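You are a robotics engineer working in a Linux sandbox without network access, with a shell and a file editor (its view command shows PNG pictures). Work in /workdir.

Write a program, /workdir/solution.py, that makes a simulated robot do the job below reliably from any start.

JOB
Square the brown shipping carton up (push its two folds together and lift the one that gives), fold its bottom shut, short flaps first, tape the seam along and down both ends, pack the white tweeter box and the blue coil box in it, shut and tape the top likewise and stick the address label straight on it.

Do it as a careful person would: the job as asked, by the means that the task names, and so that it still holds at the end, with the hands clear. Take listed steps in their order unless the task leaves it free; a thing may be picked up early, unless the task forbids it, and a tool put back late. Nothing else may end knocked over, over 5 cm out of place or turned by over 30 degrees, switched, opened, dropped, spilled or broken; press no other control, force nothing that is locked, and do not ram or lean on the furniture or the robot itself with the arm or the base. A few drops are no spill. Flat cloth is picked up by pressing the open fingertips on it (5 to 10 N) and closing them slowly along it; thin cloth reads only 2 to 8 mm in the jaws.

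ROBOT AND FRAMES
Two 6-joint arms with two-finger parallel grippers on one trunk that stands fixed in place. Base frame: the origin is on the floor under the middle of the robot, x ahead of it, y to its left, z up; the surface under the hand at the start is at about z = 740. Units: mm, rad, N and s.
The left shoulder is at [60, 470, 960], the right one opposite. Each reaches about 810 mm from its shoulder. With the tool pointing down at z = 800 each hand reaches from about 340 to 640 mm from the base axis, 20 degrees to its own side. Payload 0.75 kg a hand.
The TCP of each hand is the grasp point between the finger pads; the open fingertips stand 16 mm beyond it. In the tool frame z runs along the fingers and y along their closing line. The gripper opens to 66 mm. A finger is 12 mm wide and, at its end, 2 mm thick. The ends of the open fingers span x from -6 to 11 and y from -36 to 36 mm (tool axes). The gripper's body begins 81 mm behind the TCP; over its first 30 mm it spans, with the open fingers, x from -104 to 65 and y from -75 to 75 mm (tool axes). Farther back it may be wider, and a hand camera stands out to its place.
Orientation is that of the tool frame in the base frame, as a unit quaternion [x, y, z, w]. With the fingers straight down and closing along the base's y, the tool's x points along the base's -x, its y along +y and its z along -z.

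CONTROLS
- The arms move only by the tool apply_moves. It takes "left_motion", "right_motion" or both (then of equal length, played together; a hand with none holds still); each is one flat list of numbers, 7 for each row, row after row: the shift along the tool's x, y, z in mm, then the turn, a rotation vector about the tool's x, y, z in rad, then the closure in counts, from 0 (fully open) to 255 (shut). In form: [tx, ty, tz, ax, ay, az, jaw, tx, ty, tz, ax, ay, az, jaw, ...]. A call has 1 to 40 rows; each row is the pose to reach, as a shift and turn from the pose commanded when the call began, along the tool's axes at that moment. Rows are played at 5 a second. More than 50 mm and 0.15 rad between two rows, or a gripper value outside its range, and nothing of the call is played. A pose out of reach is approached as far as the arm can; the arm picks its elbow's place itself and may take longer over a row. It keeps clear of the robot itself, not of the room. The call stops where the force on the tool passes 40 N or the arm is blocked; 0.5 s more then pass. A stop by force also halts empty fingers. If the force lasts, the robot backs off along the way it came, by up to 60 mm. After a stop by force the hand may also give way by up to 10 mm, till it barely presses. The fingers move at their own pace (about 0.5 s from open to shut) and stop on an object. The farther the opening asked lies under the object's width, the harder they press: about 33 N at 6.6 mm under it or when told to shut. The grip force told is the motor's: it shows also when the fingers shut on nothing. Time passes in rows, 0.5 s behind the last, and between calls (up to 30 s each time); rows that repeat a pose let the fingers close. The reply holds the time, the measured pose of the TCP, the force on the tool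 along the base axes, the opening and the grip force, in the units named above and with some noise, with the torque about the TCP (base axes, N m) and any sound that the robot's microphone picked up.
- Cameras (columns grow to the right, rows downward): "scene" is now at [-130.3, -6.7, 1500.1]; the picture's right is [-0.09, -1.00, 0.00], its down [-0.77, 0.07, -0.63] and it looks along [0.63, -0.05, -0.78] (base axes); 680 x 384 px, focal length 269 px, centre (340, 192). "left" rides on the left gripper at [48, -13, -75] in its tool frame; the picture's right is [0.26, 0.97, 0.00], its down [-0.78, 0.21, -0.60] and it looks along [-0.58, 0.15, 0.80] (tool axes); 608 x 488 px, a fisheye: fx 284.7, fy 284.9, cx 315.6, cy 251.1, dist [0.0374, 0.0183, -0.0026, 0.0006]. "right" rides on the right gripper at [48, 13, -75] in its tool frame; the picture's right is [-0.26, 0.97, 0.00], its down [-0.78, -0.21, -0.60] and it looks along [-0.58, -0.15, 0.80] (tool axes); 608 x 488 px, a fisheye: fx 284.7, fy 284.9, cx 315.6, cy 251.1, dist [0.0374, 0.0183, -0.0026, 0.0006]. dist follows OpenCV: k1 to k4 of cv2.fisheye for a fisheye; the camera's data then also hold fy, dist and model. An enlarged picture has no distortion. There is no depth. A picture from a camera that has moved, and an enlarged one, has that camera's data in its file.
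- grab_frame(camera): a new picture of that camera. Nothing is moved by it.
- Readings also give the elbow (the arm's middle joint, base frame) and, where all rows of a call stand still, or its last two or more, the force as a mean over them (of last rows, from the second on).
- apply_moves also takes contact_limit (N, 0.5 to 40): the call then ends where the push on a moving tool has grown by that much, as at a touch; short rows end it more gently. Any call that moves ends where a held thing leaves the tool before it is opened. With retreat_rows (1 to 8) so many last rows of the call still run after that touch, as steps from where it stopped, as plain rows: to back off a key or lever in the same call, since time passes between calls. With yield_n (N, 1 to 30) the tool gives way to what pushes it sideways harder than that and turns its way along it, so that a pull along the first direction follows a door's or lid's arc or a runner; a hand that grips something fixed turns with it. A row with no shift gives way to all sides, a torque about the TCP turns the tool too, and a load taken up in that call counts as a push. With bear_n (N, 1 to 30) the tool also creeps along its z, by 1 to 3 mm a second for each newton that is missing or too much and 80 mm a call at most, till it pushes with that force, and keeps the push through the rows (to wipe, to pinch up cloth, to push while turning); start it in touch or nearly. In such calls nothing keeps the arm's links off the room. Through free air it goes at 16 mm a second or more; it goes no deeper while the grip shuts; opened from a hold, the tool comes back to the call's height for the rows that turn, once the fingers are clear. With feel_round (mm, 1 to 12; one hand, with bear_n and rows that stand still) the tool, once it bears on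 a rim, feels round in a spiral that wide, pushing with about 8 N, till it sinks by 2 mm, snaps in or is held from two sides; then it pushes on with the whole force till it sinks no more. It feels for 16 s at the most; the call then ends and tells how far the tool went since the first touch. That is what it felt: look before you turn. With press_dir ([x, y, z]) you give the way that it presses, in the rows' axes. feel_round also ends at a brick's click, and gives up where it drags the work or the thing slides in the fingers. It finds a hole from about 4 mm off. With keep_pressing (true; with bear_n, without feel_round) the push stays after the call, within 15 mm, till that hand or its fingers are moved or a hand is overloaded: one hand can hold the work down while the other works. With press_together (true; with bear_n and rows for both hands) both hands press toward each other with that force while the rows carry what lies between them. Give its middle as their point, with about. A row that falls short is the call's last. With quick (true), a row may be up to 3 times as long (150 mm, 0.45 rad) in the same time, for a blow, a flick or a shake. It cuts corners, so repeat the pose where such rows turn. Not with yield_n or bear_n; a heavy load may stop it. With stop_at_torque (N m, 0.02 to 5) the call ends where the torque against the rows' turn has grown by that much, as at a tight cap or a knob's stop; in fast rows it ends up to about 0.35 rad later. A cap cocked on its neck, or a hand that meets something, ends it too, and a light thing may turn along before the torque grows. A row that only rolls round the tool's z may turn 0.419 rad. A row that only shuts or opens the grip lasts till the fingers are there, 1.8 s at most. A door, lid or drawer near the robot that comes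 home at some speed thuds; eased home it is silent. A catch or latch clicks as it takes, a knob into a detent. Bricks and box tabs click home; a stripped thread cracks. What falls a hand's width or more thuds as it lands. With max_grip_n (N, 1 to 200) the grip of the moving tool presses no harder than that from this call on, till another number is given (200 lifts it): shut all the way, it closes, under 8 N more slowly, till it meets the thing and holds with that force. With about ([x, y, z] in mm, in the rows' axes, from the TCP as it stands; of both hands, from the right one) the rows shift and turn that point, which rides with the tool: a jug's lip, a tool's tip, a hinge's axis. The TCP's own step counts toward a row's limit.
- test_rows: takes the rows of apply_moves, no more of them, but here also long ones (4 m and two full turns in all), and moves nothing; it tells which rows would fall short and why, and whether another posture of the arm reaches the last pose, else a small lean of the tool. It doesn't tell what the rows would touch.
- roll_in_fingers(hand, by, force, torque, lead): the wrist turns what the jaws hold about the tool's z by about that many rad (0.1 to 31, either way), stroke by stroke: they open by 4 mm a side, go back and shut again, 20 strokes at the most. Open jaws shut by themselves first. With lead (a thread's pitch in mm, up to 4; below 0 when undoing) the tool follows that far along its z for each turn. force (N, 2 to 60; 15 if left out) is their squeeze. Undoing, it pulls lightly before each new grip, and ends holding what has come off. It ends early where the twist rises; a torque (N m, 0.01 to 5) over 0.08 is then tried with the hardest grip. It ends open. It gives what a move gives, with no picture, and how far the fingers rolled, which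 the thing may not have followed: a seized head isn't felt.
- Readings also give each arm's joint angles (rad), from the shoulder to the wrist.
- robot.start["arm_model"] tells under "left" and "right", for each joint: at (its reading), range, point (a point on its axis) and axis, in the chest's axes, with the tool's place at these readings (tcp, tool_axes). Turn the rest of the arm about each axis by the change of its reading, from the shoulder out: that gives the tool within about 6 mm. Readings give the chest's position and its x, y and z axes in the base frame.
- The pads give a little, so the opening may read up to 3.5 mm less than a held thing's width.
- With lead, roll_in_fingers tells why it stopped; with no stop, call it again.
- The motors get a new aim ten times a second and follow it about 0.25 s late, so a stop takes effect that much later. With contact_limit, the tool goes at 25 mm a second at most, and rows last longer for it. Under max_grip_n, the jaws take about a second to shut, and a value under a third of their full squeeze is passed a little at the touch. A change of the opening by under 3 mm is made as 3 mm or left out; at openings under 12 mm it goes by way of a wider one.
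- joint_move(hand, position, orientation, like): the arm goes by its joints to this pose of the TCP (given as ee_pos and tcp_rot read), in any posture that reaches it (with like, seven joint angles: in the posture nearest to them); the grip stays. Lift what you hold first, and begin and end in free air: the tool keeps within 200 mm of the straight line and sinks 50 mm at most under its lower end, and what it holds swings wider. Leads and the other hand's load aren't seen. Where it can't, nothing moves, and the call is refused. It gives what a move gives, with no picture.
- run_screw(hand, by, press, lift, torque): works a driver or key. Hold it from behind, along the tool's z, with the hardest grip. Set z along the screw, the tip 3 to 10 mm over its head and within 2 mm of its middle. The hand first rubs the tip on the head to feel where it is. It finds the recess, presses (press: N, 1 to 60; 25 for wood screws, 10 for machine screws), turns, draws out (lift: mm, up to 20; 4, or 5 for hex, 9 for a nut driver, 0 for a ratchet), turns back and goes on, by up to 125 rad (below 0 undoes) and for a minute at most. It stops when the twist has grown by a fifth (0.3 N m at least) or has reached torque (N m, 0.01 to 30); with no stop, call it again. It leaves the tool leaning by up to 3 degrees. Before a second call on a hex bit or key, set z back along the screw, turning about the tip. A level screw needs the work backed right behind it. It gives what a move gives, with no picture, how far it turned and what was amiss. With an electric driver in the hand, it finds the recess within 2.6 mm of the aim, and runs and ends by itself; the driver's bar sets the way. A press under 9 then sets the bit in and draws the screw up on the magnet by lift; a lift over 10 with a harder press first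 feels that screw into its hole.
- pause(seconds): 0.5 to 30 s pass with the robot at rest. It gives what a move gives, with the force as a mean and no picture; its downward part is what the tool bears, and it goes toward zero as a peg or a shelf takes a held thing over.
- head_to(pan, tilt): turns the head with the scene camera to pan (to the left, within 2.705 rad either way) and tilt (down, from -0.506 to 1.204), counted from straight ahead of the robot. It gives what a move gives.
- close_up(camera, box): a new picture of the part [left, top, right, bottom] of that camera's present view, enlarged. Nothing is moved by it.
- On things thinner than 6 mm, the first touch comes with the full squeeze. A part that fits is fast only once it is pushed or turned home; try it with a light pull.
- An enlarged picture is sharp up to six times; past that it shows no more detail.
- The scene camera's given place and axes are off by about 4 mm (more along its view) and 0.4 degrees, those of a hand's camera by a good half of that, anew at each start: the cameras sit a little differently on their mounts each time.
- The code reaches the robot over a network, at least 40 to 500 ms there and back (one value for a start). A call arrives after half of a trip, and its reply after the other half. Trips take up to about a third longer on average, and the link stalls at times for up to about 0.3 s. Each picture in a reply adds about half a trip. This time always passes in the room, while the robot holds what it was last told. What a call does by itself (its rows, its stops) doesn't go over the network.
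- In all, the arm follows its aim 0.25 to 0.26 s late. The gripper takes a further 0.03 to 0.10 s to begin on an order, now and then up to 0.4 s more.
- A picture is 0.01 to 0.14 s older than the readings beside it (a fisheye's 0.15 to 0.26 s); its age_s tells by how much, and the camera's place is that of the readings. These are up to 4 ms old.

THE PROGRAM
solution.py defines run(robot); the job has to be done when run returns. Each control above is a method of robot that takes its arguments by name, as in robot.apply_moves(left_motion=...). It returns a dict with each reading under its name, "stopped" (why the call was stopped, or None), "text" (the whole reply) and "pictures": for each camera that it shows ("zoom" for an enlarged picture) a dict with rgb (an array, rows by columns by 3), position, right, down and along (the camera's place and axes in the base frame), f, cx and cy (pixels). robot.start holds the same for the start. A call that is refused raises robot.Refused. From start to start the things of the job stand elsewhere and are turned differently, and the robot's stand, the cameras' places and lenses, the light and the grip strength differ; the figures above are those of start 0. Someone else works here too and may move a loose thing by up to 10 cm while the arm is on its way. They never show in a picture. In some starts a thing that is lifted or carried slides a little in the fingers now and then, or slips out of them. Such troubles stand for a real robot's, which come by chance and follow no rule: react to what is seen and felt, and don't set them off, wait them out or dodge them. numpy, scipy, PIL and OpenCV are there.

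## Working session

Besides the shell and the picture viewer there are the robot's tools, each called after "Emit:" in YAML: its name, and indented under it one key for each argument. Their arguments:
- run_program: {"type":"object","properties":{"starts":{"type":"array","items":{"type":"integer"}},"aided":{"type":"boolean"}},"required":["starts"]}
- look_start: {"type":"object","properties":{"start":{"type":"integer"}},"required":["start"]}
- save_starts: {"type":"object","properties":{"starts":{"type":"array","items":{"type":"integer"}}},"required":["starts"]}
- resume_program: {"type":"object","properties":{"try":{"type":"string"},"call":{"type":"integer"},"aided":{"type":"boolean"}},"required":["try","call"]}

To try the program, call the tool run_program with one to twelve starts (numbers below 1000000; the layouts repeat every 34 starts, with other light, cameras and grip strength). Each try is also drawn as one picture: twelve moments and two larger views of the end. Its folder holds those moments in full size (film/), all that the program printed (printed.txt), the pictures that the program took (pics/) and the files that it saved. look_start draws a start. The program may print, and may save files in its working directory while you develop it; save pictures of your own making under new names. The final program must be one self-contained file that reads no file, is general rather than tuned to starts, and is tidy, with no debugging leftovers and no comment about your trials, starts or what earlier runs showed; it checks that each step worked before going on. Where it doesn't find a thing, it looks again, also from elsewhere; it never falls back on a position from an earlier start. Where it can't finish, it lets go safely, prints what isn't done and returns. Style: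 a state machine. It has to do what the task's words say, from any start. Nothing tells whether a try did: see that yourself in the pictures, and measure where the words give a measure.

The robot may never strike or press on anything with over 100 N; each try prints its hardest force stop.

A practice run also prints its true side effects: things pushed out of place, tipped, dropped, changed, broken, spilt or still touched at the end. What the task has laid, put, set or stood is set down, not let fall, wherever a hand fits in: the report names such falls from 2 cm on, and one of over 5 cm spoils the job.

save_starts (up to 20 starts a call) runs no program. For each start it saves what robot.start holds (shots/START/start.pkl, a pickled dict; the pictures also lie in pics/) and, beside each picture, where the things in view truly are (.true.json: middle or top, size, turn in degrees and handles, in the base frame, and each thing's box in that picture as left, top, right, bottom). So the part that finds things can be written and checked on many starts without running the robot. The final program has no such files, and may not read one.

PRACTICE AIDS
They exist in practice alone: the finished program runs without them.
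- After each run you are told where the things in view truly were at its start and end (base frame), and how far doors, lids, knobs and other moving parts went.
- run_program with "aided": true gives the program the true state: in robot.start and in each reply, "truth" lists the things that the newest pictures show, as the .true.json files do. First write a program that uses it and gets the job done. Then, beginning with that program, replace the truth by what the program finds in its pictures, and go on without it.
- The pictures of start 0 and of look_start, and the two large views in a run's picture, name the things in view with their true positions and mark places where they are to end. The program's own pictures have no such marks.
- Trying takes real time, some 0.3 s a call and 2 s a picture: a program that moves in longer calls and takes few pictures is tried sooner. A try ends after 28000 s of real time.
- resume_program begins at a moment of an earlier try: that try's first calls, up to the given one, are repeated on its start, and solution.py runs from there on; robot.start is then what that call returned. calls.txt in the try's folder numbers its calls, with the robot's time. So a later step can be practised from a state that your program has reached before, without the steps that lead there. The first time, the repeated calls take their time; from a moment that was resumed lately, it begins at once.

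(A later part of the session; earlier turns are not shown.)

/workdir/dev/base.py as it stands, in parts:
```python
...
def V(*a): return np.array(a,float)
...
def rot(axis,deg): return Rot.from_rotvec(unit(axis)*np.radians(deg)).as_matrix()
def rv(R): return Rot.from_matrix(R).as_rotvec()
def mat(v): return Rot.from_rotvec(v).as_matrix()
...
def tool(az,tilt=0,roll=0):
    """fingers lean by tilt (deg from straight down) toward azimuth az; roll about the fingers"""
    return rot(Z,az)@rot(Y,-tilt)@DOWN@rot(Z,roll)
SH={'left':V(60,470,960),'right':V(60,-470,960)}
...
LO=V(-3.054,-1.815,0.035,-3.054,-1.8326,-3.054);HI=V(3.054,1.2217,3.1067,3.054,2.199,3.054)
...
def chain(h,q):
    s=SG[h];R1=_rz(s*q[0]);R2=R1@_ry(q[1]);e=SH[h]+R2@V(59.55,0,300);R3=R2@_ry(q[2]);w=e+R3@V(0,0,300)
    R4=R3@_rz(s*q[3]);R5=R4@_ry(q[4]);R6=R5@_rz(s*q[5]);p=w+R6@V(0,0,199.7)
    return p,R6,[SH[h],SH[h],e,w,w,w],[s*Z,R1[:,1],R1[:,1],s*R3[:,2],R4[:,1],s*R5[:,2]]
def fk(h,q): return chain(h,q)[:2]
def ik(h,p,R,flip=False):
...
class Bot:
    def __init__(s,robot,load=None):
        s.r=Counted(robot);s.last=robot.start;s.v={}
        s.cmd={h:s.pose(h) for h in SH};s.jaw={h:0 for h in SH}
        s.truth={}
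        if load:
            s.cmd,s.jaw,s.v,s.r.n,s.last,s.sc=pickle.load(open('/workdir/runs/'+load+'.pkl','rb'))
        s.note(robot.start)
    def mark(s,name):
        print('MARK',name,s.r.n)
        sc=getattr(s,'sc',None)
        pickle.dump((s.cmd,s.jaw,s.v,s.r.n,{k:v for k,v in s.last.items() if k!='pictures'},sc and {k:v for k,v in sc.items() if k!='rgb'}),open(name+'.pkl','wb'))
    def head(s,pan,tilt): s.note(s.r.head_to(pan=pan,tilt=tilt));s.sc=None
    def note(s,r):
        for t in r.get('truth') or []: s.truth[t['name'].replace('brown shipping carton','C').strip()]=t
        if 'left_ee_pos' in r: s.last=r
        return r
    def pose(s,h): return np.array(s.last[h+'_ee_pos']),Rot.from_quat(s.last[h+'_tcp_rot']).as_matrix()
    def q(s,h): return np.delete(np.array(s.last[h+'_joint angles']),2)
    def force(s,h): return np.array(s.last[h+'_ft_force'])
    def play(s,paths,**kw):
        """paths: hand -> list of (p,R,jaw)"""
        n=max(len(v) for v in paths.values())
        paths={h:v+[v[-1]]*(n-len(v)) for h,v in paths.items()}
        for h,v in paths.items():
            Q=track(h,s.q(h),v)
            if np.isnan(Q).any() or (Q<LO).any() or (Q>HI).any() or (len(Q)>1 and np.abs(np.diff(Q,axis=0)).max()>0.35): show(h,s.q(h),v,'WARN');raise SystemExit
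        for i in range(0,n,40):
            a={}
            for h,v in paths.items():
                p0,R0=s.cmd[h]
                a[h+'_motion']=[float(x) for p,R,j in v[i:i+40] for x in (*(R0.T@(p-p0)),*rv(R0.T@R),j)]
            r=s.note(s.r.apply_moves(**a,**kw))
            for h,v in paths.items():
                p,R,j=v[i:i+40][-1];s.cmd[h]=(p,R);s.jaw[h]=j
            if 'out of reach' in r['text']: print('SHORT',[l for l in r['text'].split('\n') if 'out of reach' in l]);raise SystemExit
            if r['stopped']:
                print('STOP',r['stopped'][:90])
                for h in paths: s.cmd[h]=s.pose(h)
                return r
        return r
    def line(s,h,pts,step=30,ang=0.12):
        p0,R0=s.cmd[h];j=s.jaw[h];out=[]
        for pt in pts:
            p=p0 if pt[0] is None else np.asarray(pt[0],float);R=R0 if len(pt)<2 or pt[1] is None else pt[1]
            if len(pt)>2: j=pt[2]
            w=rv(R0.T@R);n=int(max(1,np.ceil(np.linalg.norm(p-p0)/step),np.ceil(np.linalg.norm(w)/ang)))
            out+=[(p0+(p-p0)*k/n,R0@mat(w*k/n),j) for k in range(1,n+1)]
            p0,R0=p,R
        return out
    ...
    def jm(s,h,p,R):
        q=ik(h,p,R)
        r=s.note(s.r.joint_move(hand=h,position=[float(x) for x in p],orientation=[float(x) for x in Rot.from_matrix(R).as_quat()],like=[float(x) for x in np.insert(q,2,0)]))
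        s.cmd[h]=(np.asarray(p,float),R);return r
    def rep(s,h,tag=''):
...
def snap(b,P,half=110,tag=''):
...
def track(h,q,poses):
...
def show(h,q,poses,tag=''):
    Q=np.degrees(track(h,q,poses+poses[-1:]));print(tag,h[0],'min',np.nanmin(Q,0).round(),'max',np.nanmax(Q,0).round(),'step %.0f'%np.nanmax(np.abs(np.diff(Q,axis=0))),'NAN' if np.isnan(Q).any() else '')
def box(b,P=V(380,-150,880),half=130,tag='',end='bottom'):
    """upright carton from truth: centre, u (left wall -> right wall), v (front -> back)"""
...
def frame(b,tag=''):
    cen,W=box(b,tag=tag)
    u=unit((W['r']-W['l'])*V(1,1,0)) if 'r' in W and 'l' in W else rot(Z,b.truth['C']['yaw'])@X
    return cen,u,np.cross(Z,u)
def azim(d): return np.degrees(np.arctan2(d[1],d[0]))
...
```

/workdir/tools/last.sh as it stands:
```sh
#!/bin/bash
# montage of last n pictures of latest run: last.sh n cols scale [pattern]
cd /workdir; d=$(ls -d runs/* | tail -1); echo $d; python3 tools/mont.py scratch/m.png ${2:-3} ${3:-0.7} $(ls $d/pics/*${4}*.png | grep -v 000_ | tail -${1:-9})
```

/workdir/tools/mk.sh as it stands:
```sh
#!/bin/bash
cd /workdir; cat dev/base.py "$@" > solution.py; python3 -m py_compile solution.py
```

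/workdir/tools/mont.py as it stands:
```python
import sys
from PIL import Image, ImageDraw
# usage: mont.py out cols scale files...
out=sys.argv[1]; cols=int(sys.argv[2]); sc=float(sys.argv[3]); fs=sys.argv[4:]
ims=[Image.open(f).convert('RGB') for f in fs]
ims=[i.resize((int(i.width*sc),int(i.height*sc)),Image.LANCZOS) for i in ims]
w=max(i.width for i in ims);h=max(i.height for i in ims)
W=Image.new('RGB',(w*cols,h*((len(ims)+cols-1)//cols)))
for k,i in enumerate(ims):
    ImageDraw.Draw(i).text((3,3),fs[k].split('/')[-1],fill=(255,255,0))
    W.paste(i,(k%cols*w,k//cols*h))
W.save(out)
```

View /workdir/start0/pics/000_scene.png

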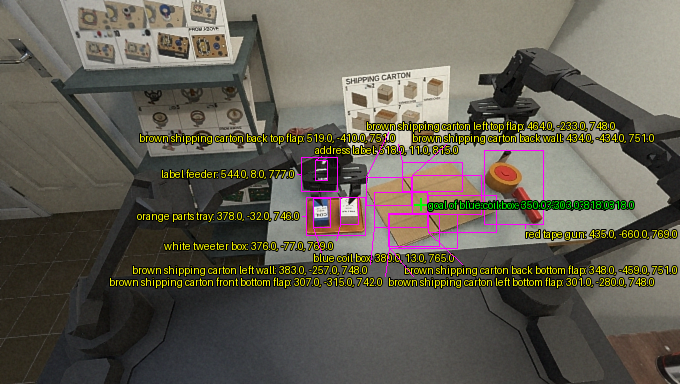

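```bash
cd /workdir; cat > scratch/fr.py <<'EOF'
import sys;sys.path.insert(0,'dev')
from base import *
np.set_printoptions(precision=2)
def jac(h,q):
    p,R,P,A=chain(h,q)
    return np.array([np.r_[np.cross(a,p-o),a] for o,a in zip(P,A)]).T
for run in ('059_start27','059_start22'):
    D=pickle.load(open('runs/%s/D.pkl'%run,'rb'))
    for h in SH:
        d=[x for x in D if x[0]==h]
        qc=np.array([x[2] for x in d]);qm=np.array([x[3] for x in d]);tag=[x[1] for x in d]
        E=np.degrees(qm-qc);dq=np.degrees(np.diff(qm,axis=0));dc=np.degrees(np.diff(qc,axis=0))
        print(run,h,'fk err',np.abs(np.array([fk(h,x[3])[0]-x[6] for x in d])).max(0))
        for j in range(6):
            e=E[1:,j];up=e[dq[:,j]>0.3];dn=e[dq[:,j]<-0.3];st=np.abs(dq[:,j])<0.1
            print(' j',j,'up %.2f±%.2f dn %.2f±%.2f  stuck n=%d'%(up.mean(),up.std(),dn.mean(),dn.std(),st.sum()),'pause creep',np.abs(dq[[t=='pause' for t in tag[1:]],j]).max().round(2))
EOF
python3 scratch/fr.py
```

```text
059_start27 left fk err [0.82 0.76 0.95]
 j 0 up -0.20±0.09 dn 0.13±0.09  stuck n=16 pause creep 0.17
 j 1 up -1.02±0.18 dn 1.35±0.32  stuck n=29 pause creep 0.29
 j 2 up -0.41±0.26 dn 0.73±0.30  stuck n=5 pause creep 0.8
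 j 3 up -0.18±0.30 dn 0.11±0.26  stuck n=11 pause creep 0.34
 j 4 up -0.21±0.25 dn 0.37±0.26  stuck n=6 pause creep 0.4
 j 5 up -0.34±0.30 dn 0.21±0.21  stuck n=8 pause creep 0.4
059_start27 right fk err [0.64 0.75 0.81]
 j 0 up -0.29±0.17 dn 0.05±0.16  stuck n=10 pause creep 0.23
 j 1 up -0.68±0.13 dn 1.04±0.34  stuck n=17 pause creep 0.23
 j 2 up -0.43±0.28 dn 0.64±0.19  stuck n=11 pause creep 0.4
 j 3 up 0.09±0.22 dn 0.32±0.29  stuck n=28 pause creep 0.11
 j 4 up -0.18±0.16 dn 0.46±0.19  stuck n=8 pause creep 0.34
 j 5 up -0.34±0.22 dn -0.02±0.26  stuck n=6 pause creep 0.11
059_start22 left fk err [0.78 0.72 1.1 ]
 j 0 up -0.16±0.11 dn 0.13±0.15  stuck n=21 pause creep 0.06
 j 1 up -0.93±0.17 dn 1.37±0.27  stuck n=27 pause creep 0.4
 j 2 up -0.39±0.30 dn 0.61±0.33  stuck n=11 pause creep 0.57
 j 3 up -0.24±0.30 dn 0.03±0.19  stuck n=10 pause creep 0.23
 j 4 up -0.20±0.28 dn 0.33±0.29  stuck n=5 pause creep 0.29
 j 5 up -0.19±0.21 dn 0.23±0.30  stuck n=7 pause creep 0.23
059_start22 right fk err [0.65 0.72 0.87]
 j 0 up -0.44±0.17 dn -0.16±0.19  stuck n=9 pause creep 0.23
 j 1 up -0.77±0.22 dn 1.15±0.37  stuck n=24 pause creep 0.17
 j 2 up -0.35±0.22 dn 0.48±0.26  stuck n=4 pause creep 0.34
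 j 3 up 0.36±0.24 dn 0.58±0.27  stuck n=21 pause creep 0.23
 j 4 up -0.15±0.24 dn 0.39±0.19  stuck n=11 pause creep 0.29
 j 5 up -0.52±0.24 dn -0.18±0.19  stuck n=5 pause creep 0.29
```

```bash
cd /workdir; cat > scratch/fr2.py <<'EOF'
import sys;sys.path.insert(0,'dev')
from base import *
np.set_printoptions(precision=2)
for run in ('059_start27','059_start22'):
    D=pickle.load(open('runs/%s/D.pkl'%run,'rb'))
    for h in SH:
        d=[x for x in D if x[0]==h]
        qc=np.array([x[2] for x in d]);qm=np.array([x[3] for x in d]);tag=np.array([x[1] for x in d])
        E=np.degrees(qm-qc);dq=np.degrees(np.diff(qm,axis=0))
        rad=np.array([np.hypot(*(chain(h,q)[2][3]-SH[h])[:2]) for q in qm])
        print(run,h,'wrist radius',rad.min().round(),rad.max().round())
        for j in (1,2):
            m=(np.abs(dq[:,j])>0.3)&(tag[1:]!='pause');s=np.sign(dq[m,j]);r=(rad[1:][m]-450)/100;a=np.minimum(np.abs(dq[m,j]),6)
            A=np.stack([s,s*r,s*a,np.ones(len(s)),r],1);x,*_=np.linalg.lstsq(A,E[1:,j][m],rcond=None)
            print('  j',j,'s,s*r,s*a,1,r',x,'res %.2f'%np.std(A@x-E[1:,j][m]))
        i=np.where(tag=='pause')[0]
        if run.endswith('27'):
          for j in (1,2,4): print('   far',j,E[i-1,j],'pause',E[i,j])
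EOF
python3 scratch/fr2.py
```

```text
059_start27 left wrist radius 368.0 558.0
  j 1 s,s*r,s*a,1,r [-1.14 -0.2  -0.02  0.14  0.38] res 0.14
  j 2 s,s*r,s*a,1,r [-0.46 -0.09 -0.03  0.17 -0.13] res 0.26
   far 1 [ 1.01 -1.4   1.58  1.27 -0.87  1.82 -0.27  1.01] pause [ 0.78 -1.11  1.35  1.15 -0.7   1.64 -0.27  0.84]
   far 2 [-0.33  1.65 -0.48 -0.25  0.42 -0.76 -0.26 -0.3 ] pause [-0.04  0.84 -0.36 -0.14  0.13 -0.64 -0.09 -0.01]
   far 4 [ 0.32 -0.57  0.59  0.34  0.59  0.06  0.14  0.32] pause [-0.08 -0.28  0.54  0.28  0.48  0.18  0.14  0.15]
059_start27 right wrist radius 250.0 412.0
  j 1 s,s*r,s*a,1,r [-1.09 -0.25 -0.02  0.51  0.28] res 0.20
  j 2 s,s*r,s*a,1,r [-0.51 -0.07 -0.03  0.16  0.05] res 0.22
   far 1 [ 0.93  1.01 -0.48 -0.6  -0.02  1.06 -0.9   0.76] pause [ 0.82  0.89 -0.25 -0.49 -0.02  0.88 -0.67  0.59]
   far 2 [-0.25 -0.48  0.45 -0.67  0.99 -0.1   0.7  -0.34] pause [-0.08 -0.31  0.16 -0.27  0.76  0.13  0.53 -0.11]
   far 4 [ 0.17  0.44 -0.12  0.85 -0.32 -0.5   0.56 -0.55] pause [ 0.17  0.27  0.11  0.51 -0.27 -0.38  0.45 -0.43]
059_start22 left wrist radius 368.0 558.0
  j 1 s,s*r,s*a,1,r [-1.11 -0.16 -0.01  0.21  0.25] res 0.16
  j 2 s,s*r,s*a,1,r [-0.47 -0.07 -0.01  0.13 -0.12] res 0.30
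059_start22 right wrist radius 251.0 412.0
  j 1 s,s*r,s*a,1,r [-1.14 -0.22 -0.03  0.66  0.42] res 0.23
  j 2 s,s*r,s*a,1,r [-0.48 -0.12 -0.02  0.14  0.06] res 0.23
```

```bash
cd /workdir
python3 - <<'EOF'
s=open('/workdir/dev/base.py').read()
a=s.index("    def play(s,paths,**kw):");b=s.index("    def line(s,h,pts")
new='''    def lead(s,h,q):
        r=(np.hypot(*(chain(h,q)[2][3]-SH[h])[:2])-450)/100
        band=V(0.12,1.0+0.2*r,0.38,0.1,0.2,0.18);sag=V(0,(0.15 if h=='left' else 0.5)+0.3*r,0.15,0,0.1,0)
        return np.radians(s.slack[h]*band-sag)+s.trim[h]
    def play(s,paths,**kw):
        """paths: hand -> list of (p,R,jaw)"""
        n=max(len(v) for v in paths.values())
        paths={h:v+[v[-1]]*(n-len(v)) for h,v in paths.items()}
        rows={}
        for h,v in paths.items():
            Q=track(h,s.q(h),[s.cmd[h]]+v)
            if np.isnan(Q[1:]).any() or (Q[1:]<LO).any() or (Q[1:]>HI).any() or np.abs(np.diff(Q,axis=0)).max()>0.35: show(h,s.q(h),v,'WARN');raise SystemExit
            rows[h]=[]
            for q0,q1,P in zip(Q[:-1],Q[1:],v):
                s.slack[h]=np.clip(s.slack[h]+np.clip(np.degrees(q1-q0)/0.12,-1.2,1.2),-1,1)
                rows[h].append((*fk(h,q1+s.lead(h,q1)),P[2]))
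        out={h:[] for h in rows};prev={h:s.sent[h] for h in rows}
        for k in range(n):
            m=int(max(max(np.ceil(np.linalg.norm(v[k][0]-prev[h][0])/48),np.ceil(np.linalg.norm(rv(prev[h][1].T@v[k][1]))/0.145),1) for h,v in rows.items()))
            for h,v in rows.items():
                p0,R0=prev[h][:2];p,R,j=v[k];w=rv(R0.T@R)
                out[h]+=[(p0+(p-p0)*i/m,R0@mat(w*i/m),j) for i in range(1,m+1)];prev[h]=v[k]
        for i in range(0,len(out[h]),40):
            a={}
            for h,v in out.items():
                p0,R0=s.sent[h]
                a[h+'_motion']=[float(x) for p,R,j in v[i:i+40] for x in (*(R0.T@(p-p0)),*rv(R0.T@R),j)]
            r=s.note(s.r.apply_moves(**a,**kw))
            for h,v in out.items():
                p,R,j=v[i:i+40][-1];s.sent[h]=(p,R);s.jaw[h]=j
            if 'out of reach' in r['text']: print('SHORT',[l for l in r['text'].split('\\n') if 'out of reach' in l]);raise SystemExit
            if r['stopped']:
                print('STOP',r['stopped'][:90])
                for h in paths: s.cmd[h]=s.sent[h]=s.pose(h);s.slack[h]=np.zeros(6)
                return r
        for h,v in paths.items(): s.cmd[h]=v[-1][:2]
        return r
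    def err(s,h):
        p,R=fk(h,s.q(h));return p-s.cmd[h][0]
    def settle(s,*hs,n=3,tol=1.5):
        for k in range(n):
            todo=[h for h in hs if np.linalg.norm(s.err(h))>tol]
            if not todo: return
            for h in todo:
                e=track(h,s.q(h),[s.cmd[h]])[0]-s.q(h);big=np.abs(e)>np.radians(0.12)
                flip=big&(e*s.slack[h]<0);s.slack[h]=np.where(big,np.sign(e),s.slack[h]);s.trim[h]+=e*big*np.where(flip,0.5,0.8)
            s.play({h:[(*s.cmd[h],s.jaw[h])]*2 for h in todo})
'''
s=s[:a]+new+s[b:]
s=s.replace("""        if load:
            s.cmd,s.jaw,s.v,s.r.n,s.last,s.sc=pickle.load(open('/workdir/runs/'+load+'.pkl','rb'))
""","""        if load:
            s.cmd,s.jaw,s.v,s.r.n,s.last,s.sc=pickle.load(open('/workdir/runs/'+load+'.pkl','rb'))
        s.sent,s.slack,s.trim=s.v.pop('_m',None) or (dict(s.cmd),{h:np.zeros(6) for h in SH},{h:np.zeros(6) for h in SH})
""")
s=s.replace("pickle.dump((s.cmd,s.jaw,s.v,s.r.n","pickle.dump((s.cmd,s.jaw,{**s.v,'_m':(s.sent,s.slack,s.trim)},s.r.n")
s=s.replace("s.cmd[h]=(np.asarray(p,float),R);return r","s.cmd[h]=s.sent[h]=(np.asarray(p,float),R);s.slack[h]=np.zeros(6);s.trim[h]=np.zeros(6);return r")
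open('/workdir/dev/base.py','w').write(s)
EOF
cat > scratch/t.py <<'EOF'
import sys;sys.path.insert(0,'dev')
from base import *
L,R='left','right'
for c,yaw in ((V(340,-200,0),-92),(V(380,-230,0),-92),(V(380,-230,0),-80),(V(380,-230,0),-105)):
  for t in (35,45):
    u=rot(Z,yaw)@X
    for h in (L,R):
        az=yaw if h==L else yaw+180;s=-1 if h==L else 1
        P=[]
        for a in np.linspace(-45,45,19):
            Rr=rot(u,a)@tool(az,t,180 if h==R else 180);P.append((c+Z*875+u*s*113-Rr[:,2]*16,Rr))
        show(h,ik(h,*P[9]),P,'%s %d t%d'%(c[:2],yaw,t))
EOF
python3 scratch/t.py
```

```text
[ 340. -200.] -92 t35 l min [ 47.  33.  22. -85.  15. 128.] max [ 69.  70.  92.  55.  90. 218.] step 23 
[ 340. -200.] -92 t35 r min [  4. -11. 109.  39.  27. -36.] max [ 14.  25. 161. 133.  88.  94.] step 18 
[ 340. -200.] -92 t45 l min [ 46.  32.  51.  27. -13.  89.] max [ 66.  57.  98.  63.  74. 133.] step 23 
[ 340. -200.] -92 t45 r min [  0.  -4. 114.  47.  43. -32.] max [  3.  25. 160. 117.  87.  89.] step 12 
[ 380. -230.] -92 t35 l min [ 51.  41.  23. -65.  17. 132.] max [ 66.  65.  79.  34.  75. 196.] step 21 NAN
[ 380. -230.] -92 t35 r min [ -0.  -4.  99.  36.  33. -28.] max [  2.  30. 154. 117.  94.  95.] step 15 
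[ 380. -230.] -92 t45 l min [46. 39. 14. 14. -7. 37.] max [ 63.  74.  85.  95.  80. 145.] step 84 NAN
[ 380. -230.] -92 t45 r min [ -6.   2. 103.  44.  47. -27.] max [ -4.  30. 152. 105.  92.  90.] step 11 
[ 380. -230.] -80 t35 l min [ 48.  41.  26. -67.  29. 146.] max [ 72.  68.  75.  54.  78. 207.] step 11 
[ 380. -230.] -80 t35 r min [ -4.   3.  84.  31.  43. -20.] max [  3.  38. 144.  95. 103.  93.] step 12 
[ 380. -230.] -80 t45 l min [ 48.  39.  53. -94.  13. 131.] max [ 70.  56.  84.  65.  62. 233.] step 22 
[ 380. -230.] -80 t45 r min [ -9.  10.  89.  38.  55. -20.] max [ -0.  38. 140.  88. 102.  90.] step 9 Traceback (most recent call last):
  File "/workdir/scratch/t.py", line 12, in <module>
    show(h,ik(h,*P[9]),P,'%s %d t%d'%(c[:2],yaw,t))
    ~~~~^^^^^^^^^^^^^^^^^^^^^^^^^^^^^^^^^^^^^^^^^^^
  File "/workdir/dev/base.py", line 191, in show
    Q=np.degrees(track(h,q,poses+poses[-1:]));print(tag,h[0],'min',np.nanmin(Q,0).round(),'max',np.nanmax(Q,0).round(),'step %.0f'%np.nanmax(np.abs(np.diff(Q,axis=0))),'NAN' if np.isnan(Q).any() else '')
                 ~~~~~^^^^^^^^^^^^^^^^^^^^^^
  File "/workdir/dev/base.py", line 187, in track
    if not c: out.append(q*np.nan);continue
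                         ~^~~~~~~
TypeError: unsupported operand type(s) for *: 'NoneType' and 'float'
```

```bash
cd /workdir; cat tools/top.py | head -40; python3 - <<'EOF'
import json,glob
for s in range(34):
    T={}
    for f in sorted(glob.glob('shots/%d/pics/*.true.json'%s)):
        d=json.load(open(f))
        for t in (d['things'] if isinstance(d,dict) and 'things' in d else d):
            T.setdefault(t['name'],t)
    if s==0: print(list(T)); print(T['orange parts tray'],T['label feeder'],T['address label'],T['white tweeter box'])
    def g(n):
        t=T.get(n)
        return '(%4d %4d %4d)'%(*(t.get('centre') or t.get('top'))[:2],t.get('yaw',0)) if t else '(   -    -    -)'
    print('%2d'%s,'C',g('brown shipping carton'),'tray',g('orange parts tray'),'feed',g('label feeder'),'lab',g('address label'),'gun',g('red tape gun'))
EOF
```

```text
import sys; sys.path.insert(0,'/workdir/dev')
from base import *
def top(c,z=740,x0=100,x1=900,y0=-950,y1=350,s=0.5,grid=100):
    xs=np.arange(x1,x0,-1/s);ys=np.arange(y1,y0,-1/s)
    G=np.stack(np.meshgrid(xs,ys,indexing='ij'),-1);P=np.concatenate([G,np.full(G.shape[:2]+(1,),z)],-1).reshape(-1,3)
    uv=project(c,P).reshape(G.shape[:2]+(2,)).astype(np.float32)
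    im=cv2.remap(np.ascontiguousarray(c['rgb'][:,:,::-1]),uv[...,0]-.5,uv[...,1]-.5,cv2.INTER_CUBIC)
    if grid:
      for x in range(int(np.ceil(x0/grid)*grid),int(x1),grid):
        for y in range(int(np.ceil(y0/grid)*grid),int(y1),grid):
            cv2.drawMarker(im,(int((y1-y)*s),int((x1-x)*s)),(255,0,0) if y else (0,0,255),cv2.MARKER_CROSS,5)
        cv2.putText(im,str(x),(0,int((x1-x)*s)),0,0.35,(0,255,255))
      for y in range(int(np.ceil(y0/grid)*grid),int(y1),grid): cv2.putText(im,str(y),(int((y1-y)*s)-12,10),0,0.35,(0,255,255))
    return im
if __name__=='__main__':
    ims=[]
    for s in sys.argv[1:]:
        im=top(loadpic(f'shots/{s}/pics/000_scene.png'));cv2.putText(im,s,(30,40),0,1,(0,0,255),2);ims.append(im)
    cv2.imwrite('scratch/m.png',np.vstack([np.hstack(ims[i:i+3]) for i in range(0,len(ims),3)]))
['brown shipping carton', 'white tweeter box', 'brown shipping carton inside', 'blue coil box', 'address label', 'orange parts tray', 'brown shipping carton back bottom flap', 'brown shipping carton back wall', 'label feeder', 'brown shipping carton left wall', 'brown shipping carton left bottom flap', 'brown shipping carton back top flap', 'brown shipping carton front bottom flap', 'brown shipping carton left top flap', 'brown shipping carton front top flap', 'red tape gun']
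{'name': 'orange parts tray', 'centre': [378.0, -32.0, 746.0], 'size': [190.0, 140.0, 13.0], 'yaw': 88.0, 'tilt': 0, 'foot_top_z': [740.0, 753.0], 'box': [204, 121, 397, 271]} {'name': 'label feeder', 'centre': [544.0, 8.0, 777.0], 'size': [120.0, 118.0, 75.0], 'yaw': -98.0, 'tilt': 0, 'foot_top_z': [740.0, 815.0], 'box': [240, 273, 355, 378]} {'name': 'address label', 'centre': [518.0, 11.0, 815.0], 'size': [76.0, 114.0, 0.0], 'yaw': -98.0, 'tilt': 0, 'foot_top_z': [814.0, 816.0], 'box': [260, 300, 352, 368]} {'name': 'white tweeter box', 'centre': [376.0, -77.0, 769.0], 'size': [56.0, 75.0, 48.0], 'yaw': 86.0, 'tilt': 0, 'foot_top_z': [745.0, 793.0], 'box': [212, 153, 287, 251]}
 0 C ( 392 -290  -74) tray ( 378  -32   88) feed ( 544    8  -98) lab ( 518   11  -98) gun ( 435 -660    0)
 1 C ( 382 -320   16) tray ( 329  -41  -75) feed ( 513   65  -92) lab ( 487   66  -92) gun ( 479 -657    0)
 2 C (   -    -    -) tray ( 454   45   77) feed (   -    -    -) lab ( 606  -27 -103) gun (   -    -    -)
 3 C ( 409 -287  -69) tray ( 326   -3 -101) feed ( 499   86  -89) lab ( 473   86  -89) gun ( 399 -646    6)
 4 C ( 342 -371  -65) tray ( 313  -37   79) feed ( 487  -94  -80) lab ( 461  -99  -80) gun ( 345 -723    5)
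 5 C ( 470 -226  -53) tray ( 435   58  -86) feed ( 607   79 -118) lab ( 584   92 -118) gun ( 583 -654   -2)
 6 C ( 436 -279  -93) tray ( 404   14  -94) feed ( 573   45  -82) lab ( 547   42  -82) gun (   -    -    -)
 7 C ( 397 -307  -58) tray ( 347   -1  103) feed ( 534   61 -110) lab ( 509   70 -110) gun (   -    -    -)
 8 C (   -    -    -) tray ( 348   -3  171) feed ( 539   36  -88) lab ( 513   36  -88) gun (   -    -    -)
 9 C (   -    -    -) tray ( 350   42   70) feed ( 540   43 -105) lab ( 515   49 -105) gun ( 417 -622   10)
10 C ( 432 -266 -114) tray ( 366  -11   97) feed ( 533   31 -100) lab ( 508   36 -100) gun (   -    -    -)
11 C (   -    -    -) tray ( 380  -88 -168) feed (   -    -    -) lab ( 556  -23  -85) gun (   -    -    -)
12 C (   -    -    -) tray ( 328   17   90) feed ( 491   44  -83) lab ( 465   41  -83) gun ( 369 -682   19)
13 C ( 377 -223  -97) tray ( 326   27  -91) feed ( 516   -2  -83) lab ( 490   -5  -83) gun (   -    -    -)
14 C ( 406 -313  -94) tray ( 336    6 -165) feed ( 533  -19 -101) lab ( 508  -14 -101) gun (   -    -    -)
15 C (   -    -    -) tray ( 329  -20   98) feed ( 521   58  -63) lab ( 498   46  -63) gun (   -    -    -)
16 C ( 443 -236  -79) tray ( 334   35  -74) feed ( 518   10 -110) lab ( 494   20 -110) gun (   -    -    -)
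17 C ( 438 -282  -84) tray ( 335  -29  -98) feed ( 525   25  -90) lab ( 499   25  -90) gun ( 430 -655    5)
18 C ( 402 -367  -74) tray ( 310  -45  -90) feed ( 488    4  -88) lab ( 462    3  -88) gun ( 411 -706   14)
19 C (   -    -    -) tray (   -    -    -) feed (   -    -    -) lab ( 549  -25  -90) gun ( 480 -705    5)
20 C ( 411 -316 -105) tray ( 364  -18    3) feed ( 538  -11  -90) lab ( 512  -11  -90) gun ( 420 -656   -9)
21 C ( 373 -295  -66) tray ( 347   -4  100) feed ( 535   29  -74) lab ( 510   22  -74) gun ( 446 -665   15)
22 C ( 430 -237  -70) tray ( 340   62 -176) feed ( 536   31  -93) lab ( 510   32  -93) gun (   -    -    -)
23 C ( 374 -306  -80) tray ( 345  -62    3) feed ( 553   37  -88) lab ( 527   36  -88) gun ( 483 -671   10)
24 C (   -    -    -) tray ( 409  -13 -103) feed ( 593    8  -77) lab ( 568    2  -77) gun (   -    -    -)
25 C ( 420 -355  -90) tray ( 311 -106   90) feed ( 525  -25  -90) lab ( 499  -25  -90) gun ( 430 -705    5)
26 C ( 393 -358 -110) tray ( 351  -54  -73) feed ( 545    9  -86) lab ( 519    7  -86) gun ( 482 -689   -1)
27 C ( 383 -249  -73) tray ( 335   66   95) feed ( 529   -1 -123) lab ( 507   14 -123) gun ( 460 -595   10)
28 C ( 389 -291  -93) tray ( 352   46  -96) feed ( 527   80  -73) lab ( 502   72  -73) gun (   -    -    -)
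29 C ( 458 -292  -96) tray ( 370  -65  -91) feed ( 536    8  -82) lab ( 510    5  -82) gun ( 455 -667   -7)
30 C ( 412 -318  -91) tray ( 339  -65  -23) feed ( 543   -8  -99) lab ( 517   -3  -99) gun (   -    -    -)
31 C (   -    -    -) tray ( 388  -33  -96) feed ( 556  -21  -98) lab ( 530  -18  -98) gun ( 470 -708   15)
32 C ( 411 -246  -82) tray ( 358   23  180) feed ( 541  -29 -104) lab ( 515  -22 -104) gun ( 409 -647   -2)
33 C (   -    -    -) tray ( 357   69 -180) feed ( 533  -16  -91) lab ( 507  -16  -91) gun ( 430 -702    5)
```

```bash
cd /workdir; python3 tools/top.py 4 25 26 11 19 18 29 30 5 1 12 8
```

```text
(no output)
```

View /workdir/scratch/m.png

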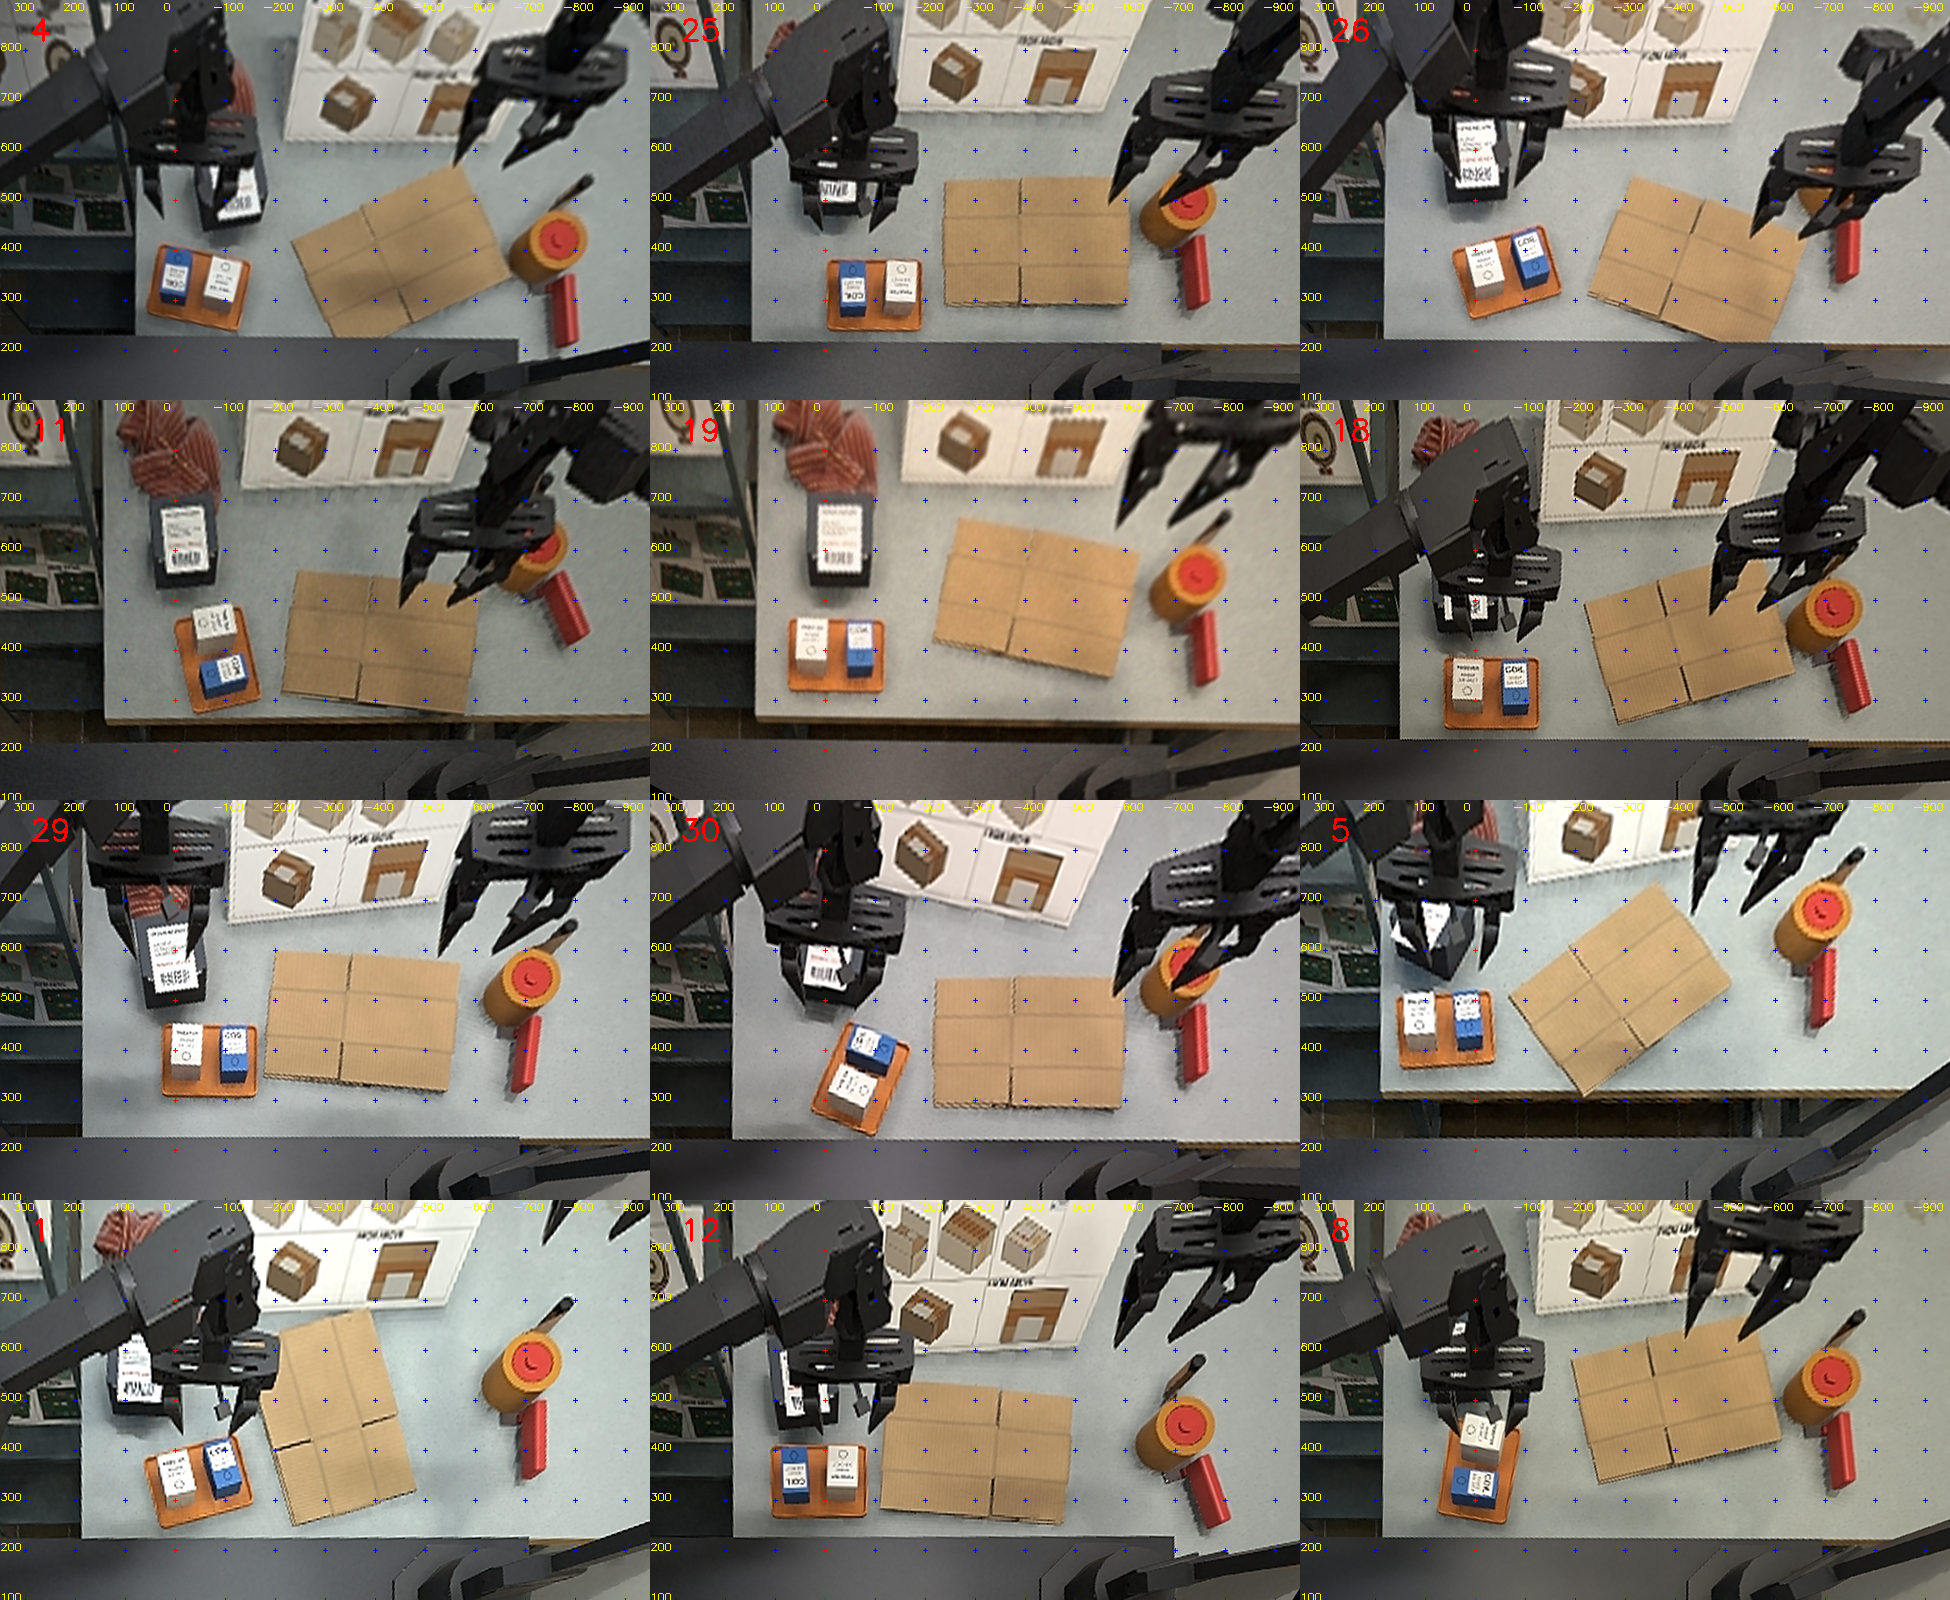

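```bash
cd /workdir; cat > dev/e38.py <<'EOF'
def run(robot):
    b=Bot(robot,'056_start27/bottom');L,R='left','right'
    c,u,v=frame(b);u=-u;v=-v;yaw=azim(u);c=V(*c[:2],740)
    def P(h,c,vv,z,d,a=0):
        az=yaw if h==L else yaw+180;s=-1 if h==L else 1
        Rr=rot(u,a)@tool(az,40,0)
        return (c+v*vv+Z*z+u*s*d-Rr[:,2]*16,Rr,255)
    def both(seq,step=12):
        r=b.play({h:b.line(h,[P(h,*s) for s in seq],step=step,ang=0.1) for h in (L,R)})
        print(seq[-1][1:],*[(b.err(h).round(1),b.force(h).round()) for h in (L,R)])
        if r['stopped']: snap(b,c+Z*120,80);raise SystemExit
    for h in (L,R): b.jm(h,*P(h,c,-55,290,140)[:2])
    both([(c,-55,105,128)],20);b.settle(L,R);print(b.err(L),b.err(R))
    for d in range(120,100,-3):
        both([(c,-55,105,d)],6)
        lag=-b.err(L)@u+b.err(R)@u
        if lag>11: break
    for vv,z in ((-40,135),(-15,160),(15,175),(45,172),(65,150),(70,134)):
        both([(c,vv,z,d)],8);box(b)
    snap(b,c+Z*100,90)
    both([(c,70,134,135)]);box(b);b.v.update(u=u,v=v,yaw=yaw);b.mark('side')
EOF
tools/mk.sh dev/e38.py
```

```text
(no output)
```

Emit:
resume_program:
  try: "056_start27"
  call: 258
  aided: true

```text
start 27: the program ran to its end; ended at 805 s after 26 calls; force stops 0; side effects: none; picture: runs/060_start27/film.png
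truly, at the start (base frame, mm): brown shipping carton middle [383.0, -249.0, 742.0], turned -73.0 degrees; white tweeter box middle [339.0, 22.0, 769.0], turned 93.0 degrees; brown shipping carton inside top [340.0, -262.0, 818.0], turned -73.0 degrees; blue coil box middle [330.0, 111.0, 765.0], turned 97.0 degrees; address label middle [507.0, 14.0, 815.0], turned -123.0 degrees; orange parts tray middle [335.0, 66.0, 746.0], turned 95.0 degrees; label feeder middle [529.0, -1.0, 777.0], turned -123.0 degrees; brown shipping carton back wall middle [427.0, -392.0, 751.0], turned to 178.0 degrees (shut 90.0, open 0.0); brown shipping carton back top flap middle [512.0, -365.0, 751.0], turned to 0.0 degrees (shut 90.0, open 0.0); brown shipping carton back bottom flap middle [343.0, -418.0, 751.0], turned to 0.0 degrees (shut 90.0, open 0.0); brown shipping carton left top flap middle [453.0, -190.0, 748.0], turned to 0.0 degrees (shut 90.0, open 0.0); brown shipping carton left wall middle [372.0, -215.0, 748.0], turned to 2.0 degrees (shut 90.0, open 0.0); brown shipping carton front top flap middle [467.0, -222.0, 742.0], turned to 0.0 degrees (shut 90.0, open 0.0); brown shipping carton front bottom flap middle [298.0, -275.0, 742.0], turned to 0.0 degrees (shut 90.0, open 0.0); red tape gun middle [460.0, -595.0, 769.0], turned 10.0 degrees; brown shipping carton left bottom flap middle [291.0, -241.0, 748.0], turned to 0.0 degrees (shut 90.0, open 0.0)
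truly, at the end (base frame, mm): brown shipping carton middle [378.0, -184.0, 866.0], turned 90.0 degrees; white tweeter box middle [335.0, 41.0, 769.0], turned 77.0 degrees; brown shipping carton inside top [301.0, -185.0, 911.0], turned 90.0 degrees; blue coil box middle [330.0, 111.0, 765.0], turned 97.0 degrees; address label middle [507.0, 14.0, 815.0], turned -123.0 degrees; brown shipping carton left wall middle [301.0, -293.0, 866.0], turned to 87.6 degrees (shut 90.0, open 0.0); brown shipping carton right wall middle [301.0, -70.0, 866.0], turned to 87.6 degrees (shut 90.0, open 0.0); brown shipping carton right bottom flap middle [299.0, -108.0, 908.0], turned to 97.2 degrees (shut 90.0, open 0.0); brown shipping carton left bottom flap middle [303.0, -255.0, 913.0], turned to 90.3 degrees (shut 90.0, open 0.0); brown shipping carton left top flap middle [301.0, -293.0, 782.0], turned to -0.0 degrees (shut 90.0, open 0.0); brown shipping carton right top flap middle [301.0, -70.0, 782.0], turned to 0.0 degrees (shut 90.0, open 0.0); brown shipping carton front bottom flap middle [340.0, -185.0, 917.0], turned to 90.2 degrees (shut 90.0, open 0.0); brown shipping carton front top flap middle [378.0, -184.0, 778.0], turned to -0.6 degrees (shut 90.0, open 0.0); brown shipping carton back bottom flap middle [262.0, -179.0, 917.0], turned to 90.3 degrees (shut 90.0, open 0.0); orange parts tray middle [335.0, 67.0, 746.0], turned 95.0 degrees; label feeder middle [529.0, -1.0, 777.0], turned -123.0 degrees
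truly, parts that move: brown shipping carton back wall turns from 90 (shut) to 0 (open) degrees: 178 at the start, 92.4 to 178 on the way, 92.4 at the end; brown shipping carton back top flap turns from 90 (shut) to 0 (open) degrees: 0 at the start, 0 to 1.6 on the way, 1.4 at the end; brown shipping carton back bottom flap turns from 90 (shut) to 0 (open) degrees: 0 at the start, 0 to 90.4 on the way, 90.3 at the end; brown shipping carton left top flap turns from 90 (shut) to 0 (open) degrees: 0 at the start, 0 to 0 on the way, -0 at the end; brown shipping carton left wall turns from 90 (shut) to 0 (open) degrees: 2 at the start, 2 to 87.6 on the way, 87.6 at the end; brown shipping carton front top flap turns from 90 (shut) to 0 (open) degrees: 0 at the start, -0.6 to 0 on the way, -0.6 at the end; brown shipping carton front bottom flap turns from 90 (shut) to 0 (open) degrees: 0 at the start, 0 to 90.2 on the way, 90.2 at the end; brown shipping carton left bottom flap turns from 90 (shut) to 0 (open) degrees: 0 at the start, 0 to 90.5 on the way, 90.3 at the end
BOX  [ 305.5 -184.   866. ] yaw 88.0 tilt 90 th [87.6] bb=90 bt=2 fb=90 lb=90 rb=97 
(-55, 105, 128) (array([ -1. ,   2.4, -11.2]), array([ 3., -3.,  6.])) (array([-1.2, -1.3, -3.1]), array([ 4., -2.,  7.]))
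[-0.5 -0.  -1.1] [-1.1  0.3 -0.8]
(-55, 105, 120) (array([-0.2,  1.3,  1.5]), array([-7., 14.,  2.])) (array([-0.5, -1. , -0.1]), array([-8., -5.,  2.]))
(-55, 105, 117) (array([0.1, 1. , 1.7]), array([-7., 16.,  2.])) (array([ 0.3, -0.4, -0.1]), array([-10.,  -4.,   4.]))
(-55, 105, 114) (array([-0.1,  2.6,  0.2]), array([-8., 17.,  3.])) (array([-0.4, -1.6, -1.1]), array([-9., -9.,  3.]))
(-55, 105, 111) (array([ 1.4,  5.3, -3. ]), array([-8., 25.,  3.])) (array([ 0.5, -3.9, -1.6]), array([-10., -15.,   3.]))
(-55, 105, 108) (array([ 4.6,  8.6, -5.9]), array([-10.,  30.,   3.])) (array([ 1. , -6.6, -2.4]), array([-10., -20.,   6.]))
(-40, 135, 108) (array([  6.5,   9.3, -10.2]), array([-2., 14., -9.])) (array([-0.9, -5.5, -4.2]), array([ -3.,  -9., -12.]))
BOX  [ 304.  -184.5  866. ] yaw 89.0 tilt 90 th [87.6] bb=90 fb=90 lb=90 rb=97 
(-15, 160, 108) (array([  5.5,   8.9, -10.9]), array([-3., 17., -8.])) (array([-0.2, -6.1, -4.3]), array([ -4., -10., -10.]))
BOX  [ 304.  -184.5  867. ] yaw 89.0 tilt 90 th [87.6] bb=90 fb=90 lb=90 rb=97 
(15, 175, 108) (array([ 8.2,  8.9, -3.6]), array([-12.,  29.,  -0.])) (array([ 0.7, -6.9, -2.5]), array([-13., -10.,  -2.]))
BOX  [ 304.5 -184.5  866. ] yaw 89.0 tilt 90 th [87.6] bb=90 fb=90 lb=90 rb=97 
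(45, 172, 108) (array([ 8. ,  8.6, -1.9]), array([-13.,  26.,  -1.])) (array([-0.1, -7.1, -2.6]), array([-14.,  -9.,  -2.]))
BOX  [ 304.5 -183.5  866. ] yaw 89.0 tilt 90 th [87.6] bb=90 fb=90 lb=90 rb=97 
(65, 150, 108) (array([ 7.4,  8.7, -2. ]), array([-15.,  25.,   0.])) (array([-0.2, -7.3, -1.8]), array([-14.,  -9.,   2.]))
BOX  [ 305. -183.  866.] yaw 89.0 tilt 90 th [87.6] bb=90 fb=90 lb=90 rb=97 
(70, 134, 108) (array([7.5, 6.2, 0.5]), array([-4., 14.,  4.])) (array([ 0.1, -6. , -2. ]), array([-14.,  -9.,   4.]))
BOX  [ 303.5 -181.5  866. ] yaw 89.0 tilt 90 th [87.6] bb=90 fb=90 lb=90 rb=97 
SNAP  bb=90 fb=90 lb=90 lw=88 rb=97 rw=88 th=88 C ([381, -186, 866], 89, 90) I [304, -185, 911]
(70, 134, 135) (array([-0. , -0.4, -0.4]), array([ 15., -18.,  -3.])) (array([ 0.2, -0.4, -0.5]), array([14.,  2., -6.]))
BOX  [ 301.  -181.5  866. ] yaw 90.0 tilt 90 th [87.6] bb=90 fb=90 lb=90 rb=97 
MARK side 284
```

```bash
cd /workdir; tools/last.sh 8 2 1 zoom; ls runs/060_start27/pics | tail -3
```

```text
runs/060_start27
330_zoom.png
332_zoom.json
332_zoom.png
```

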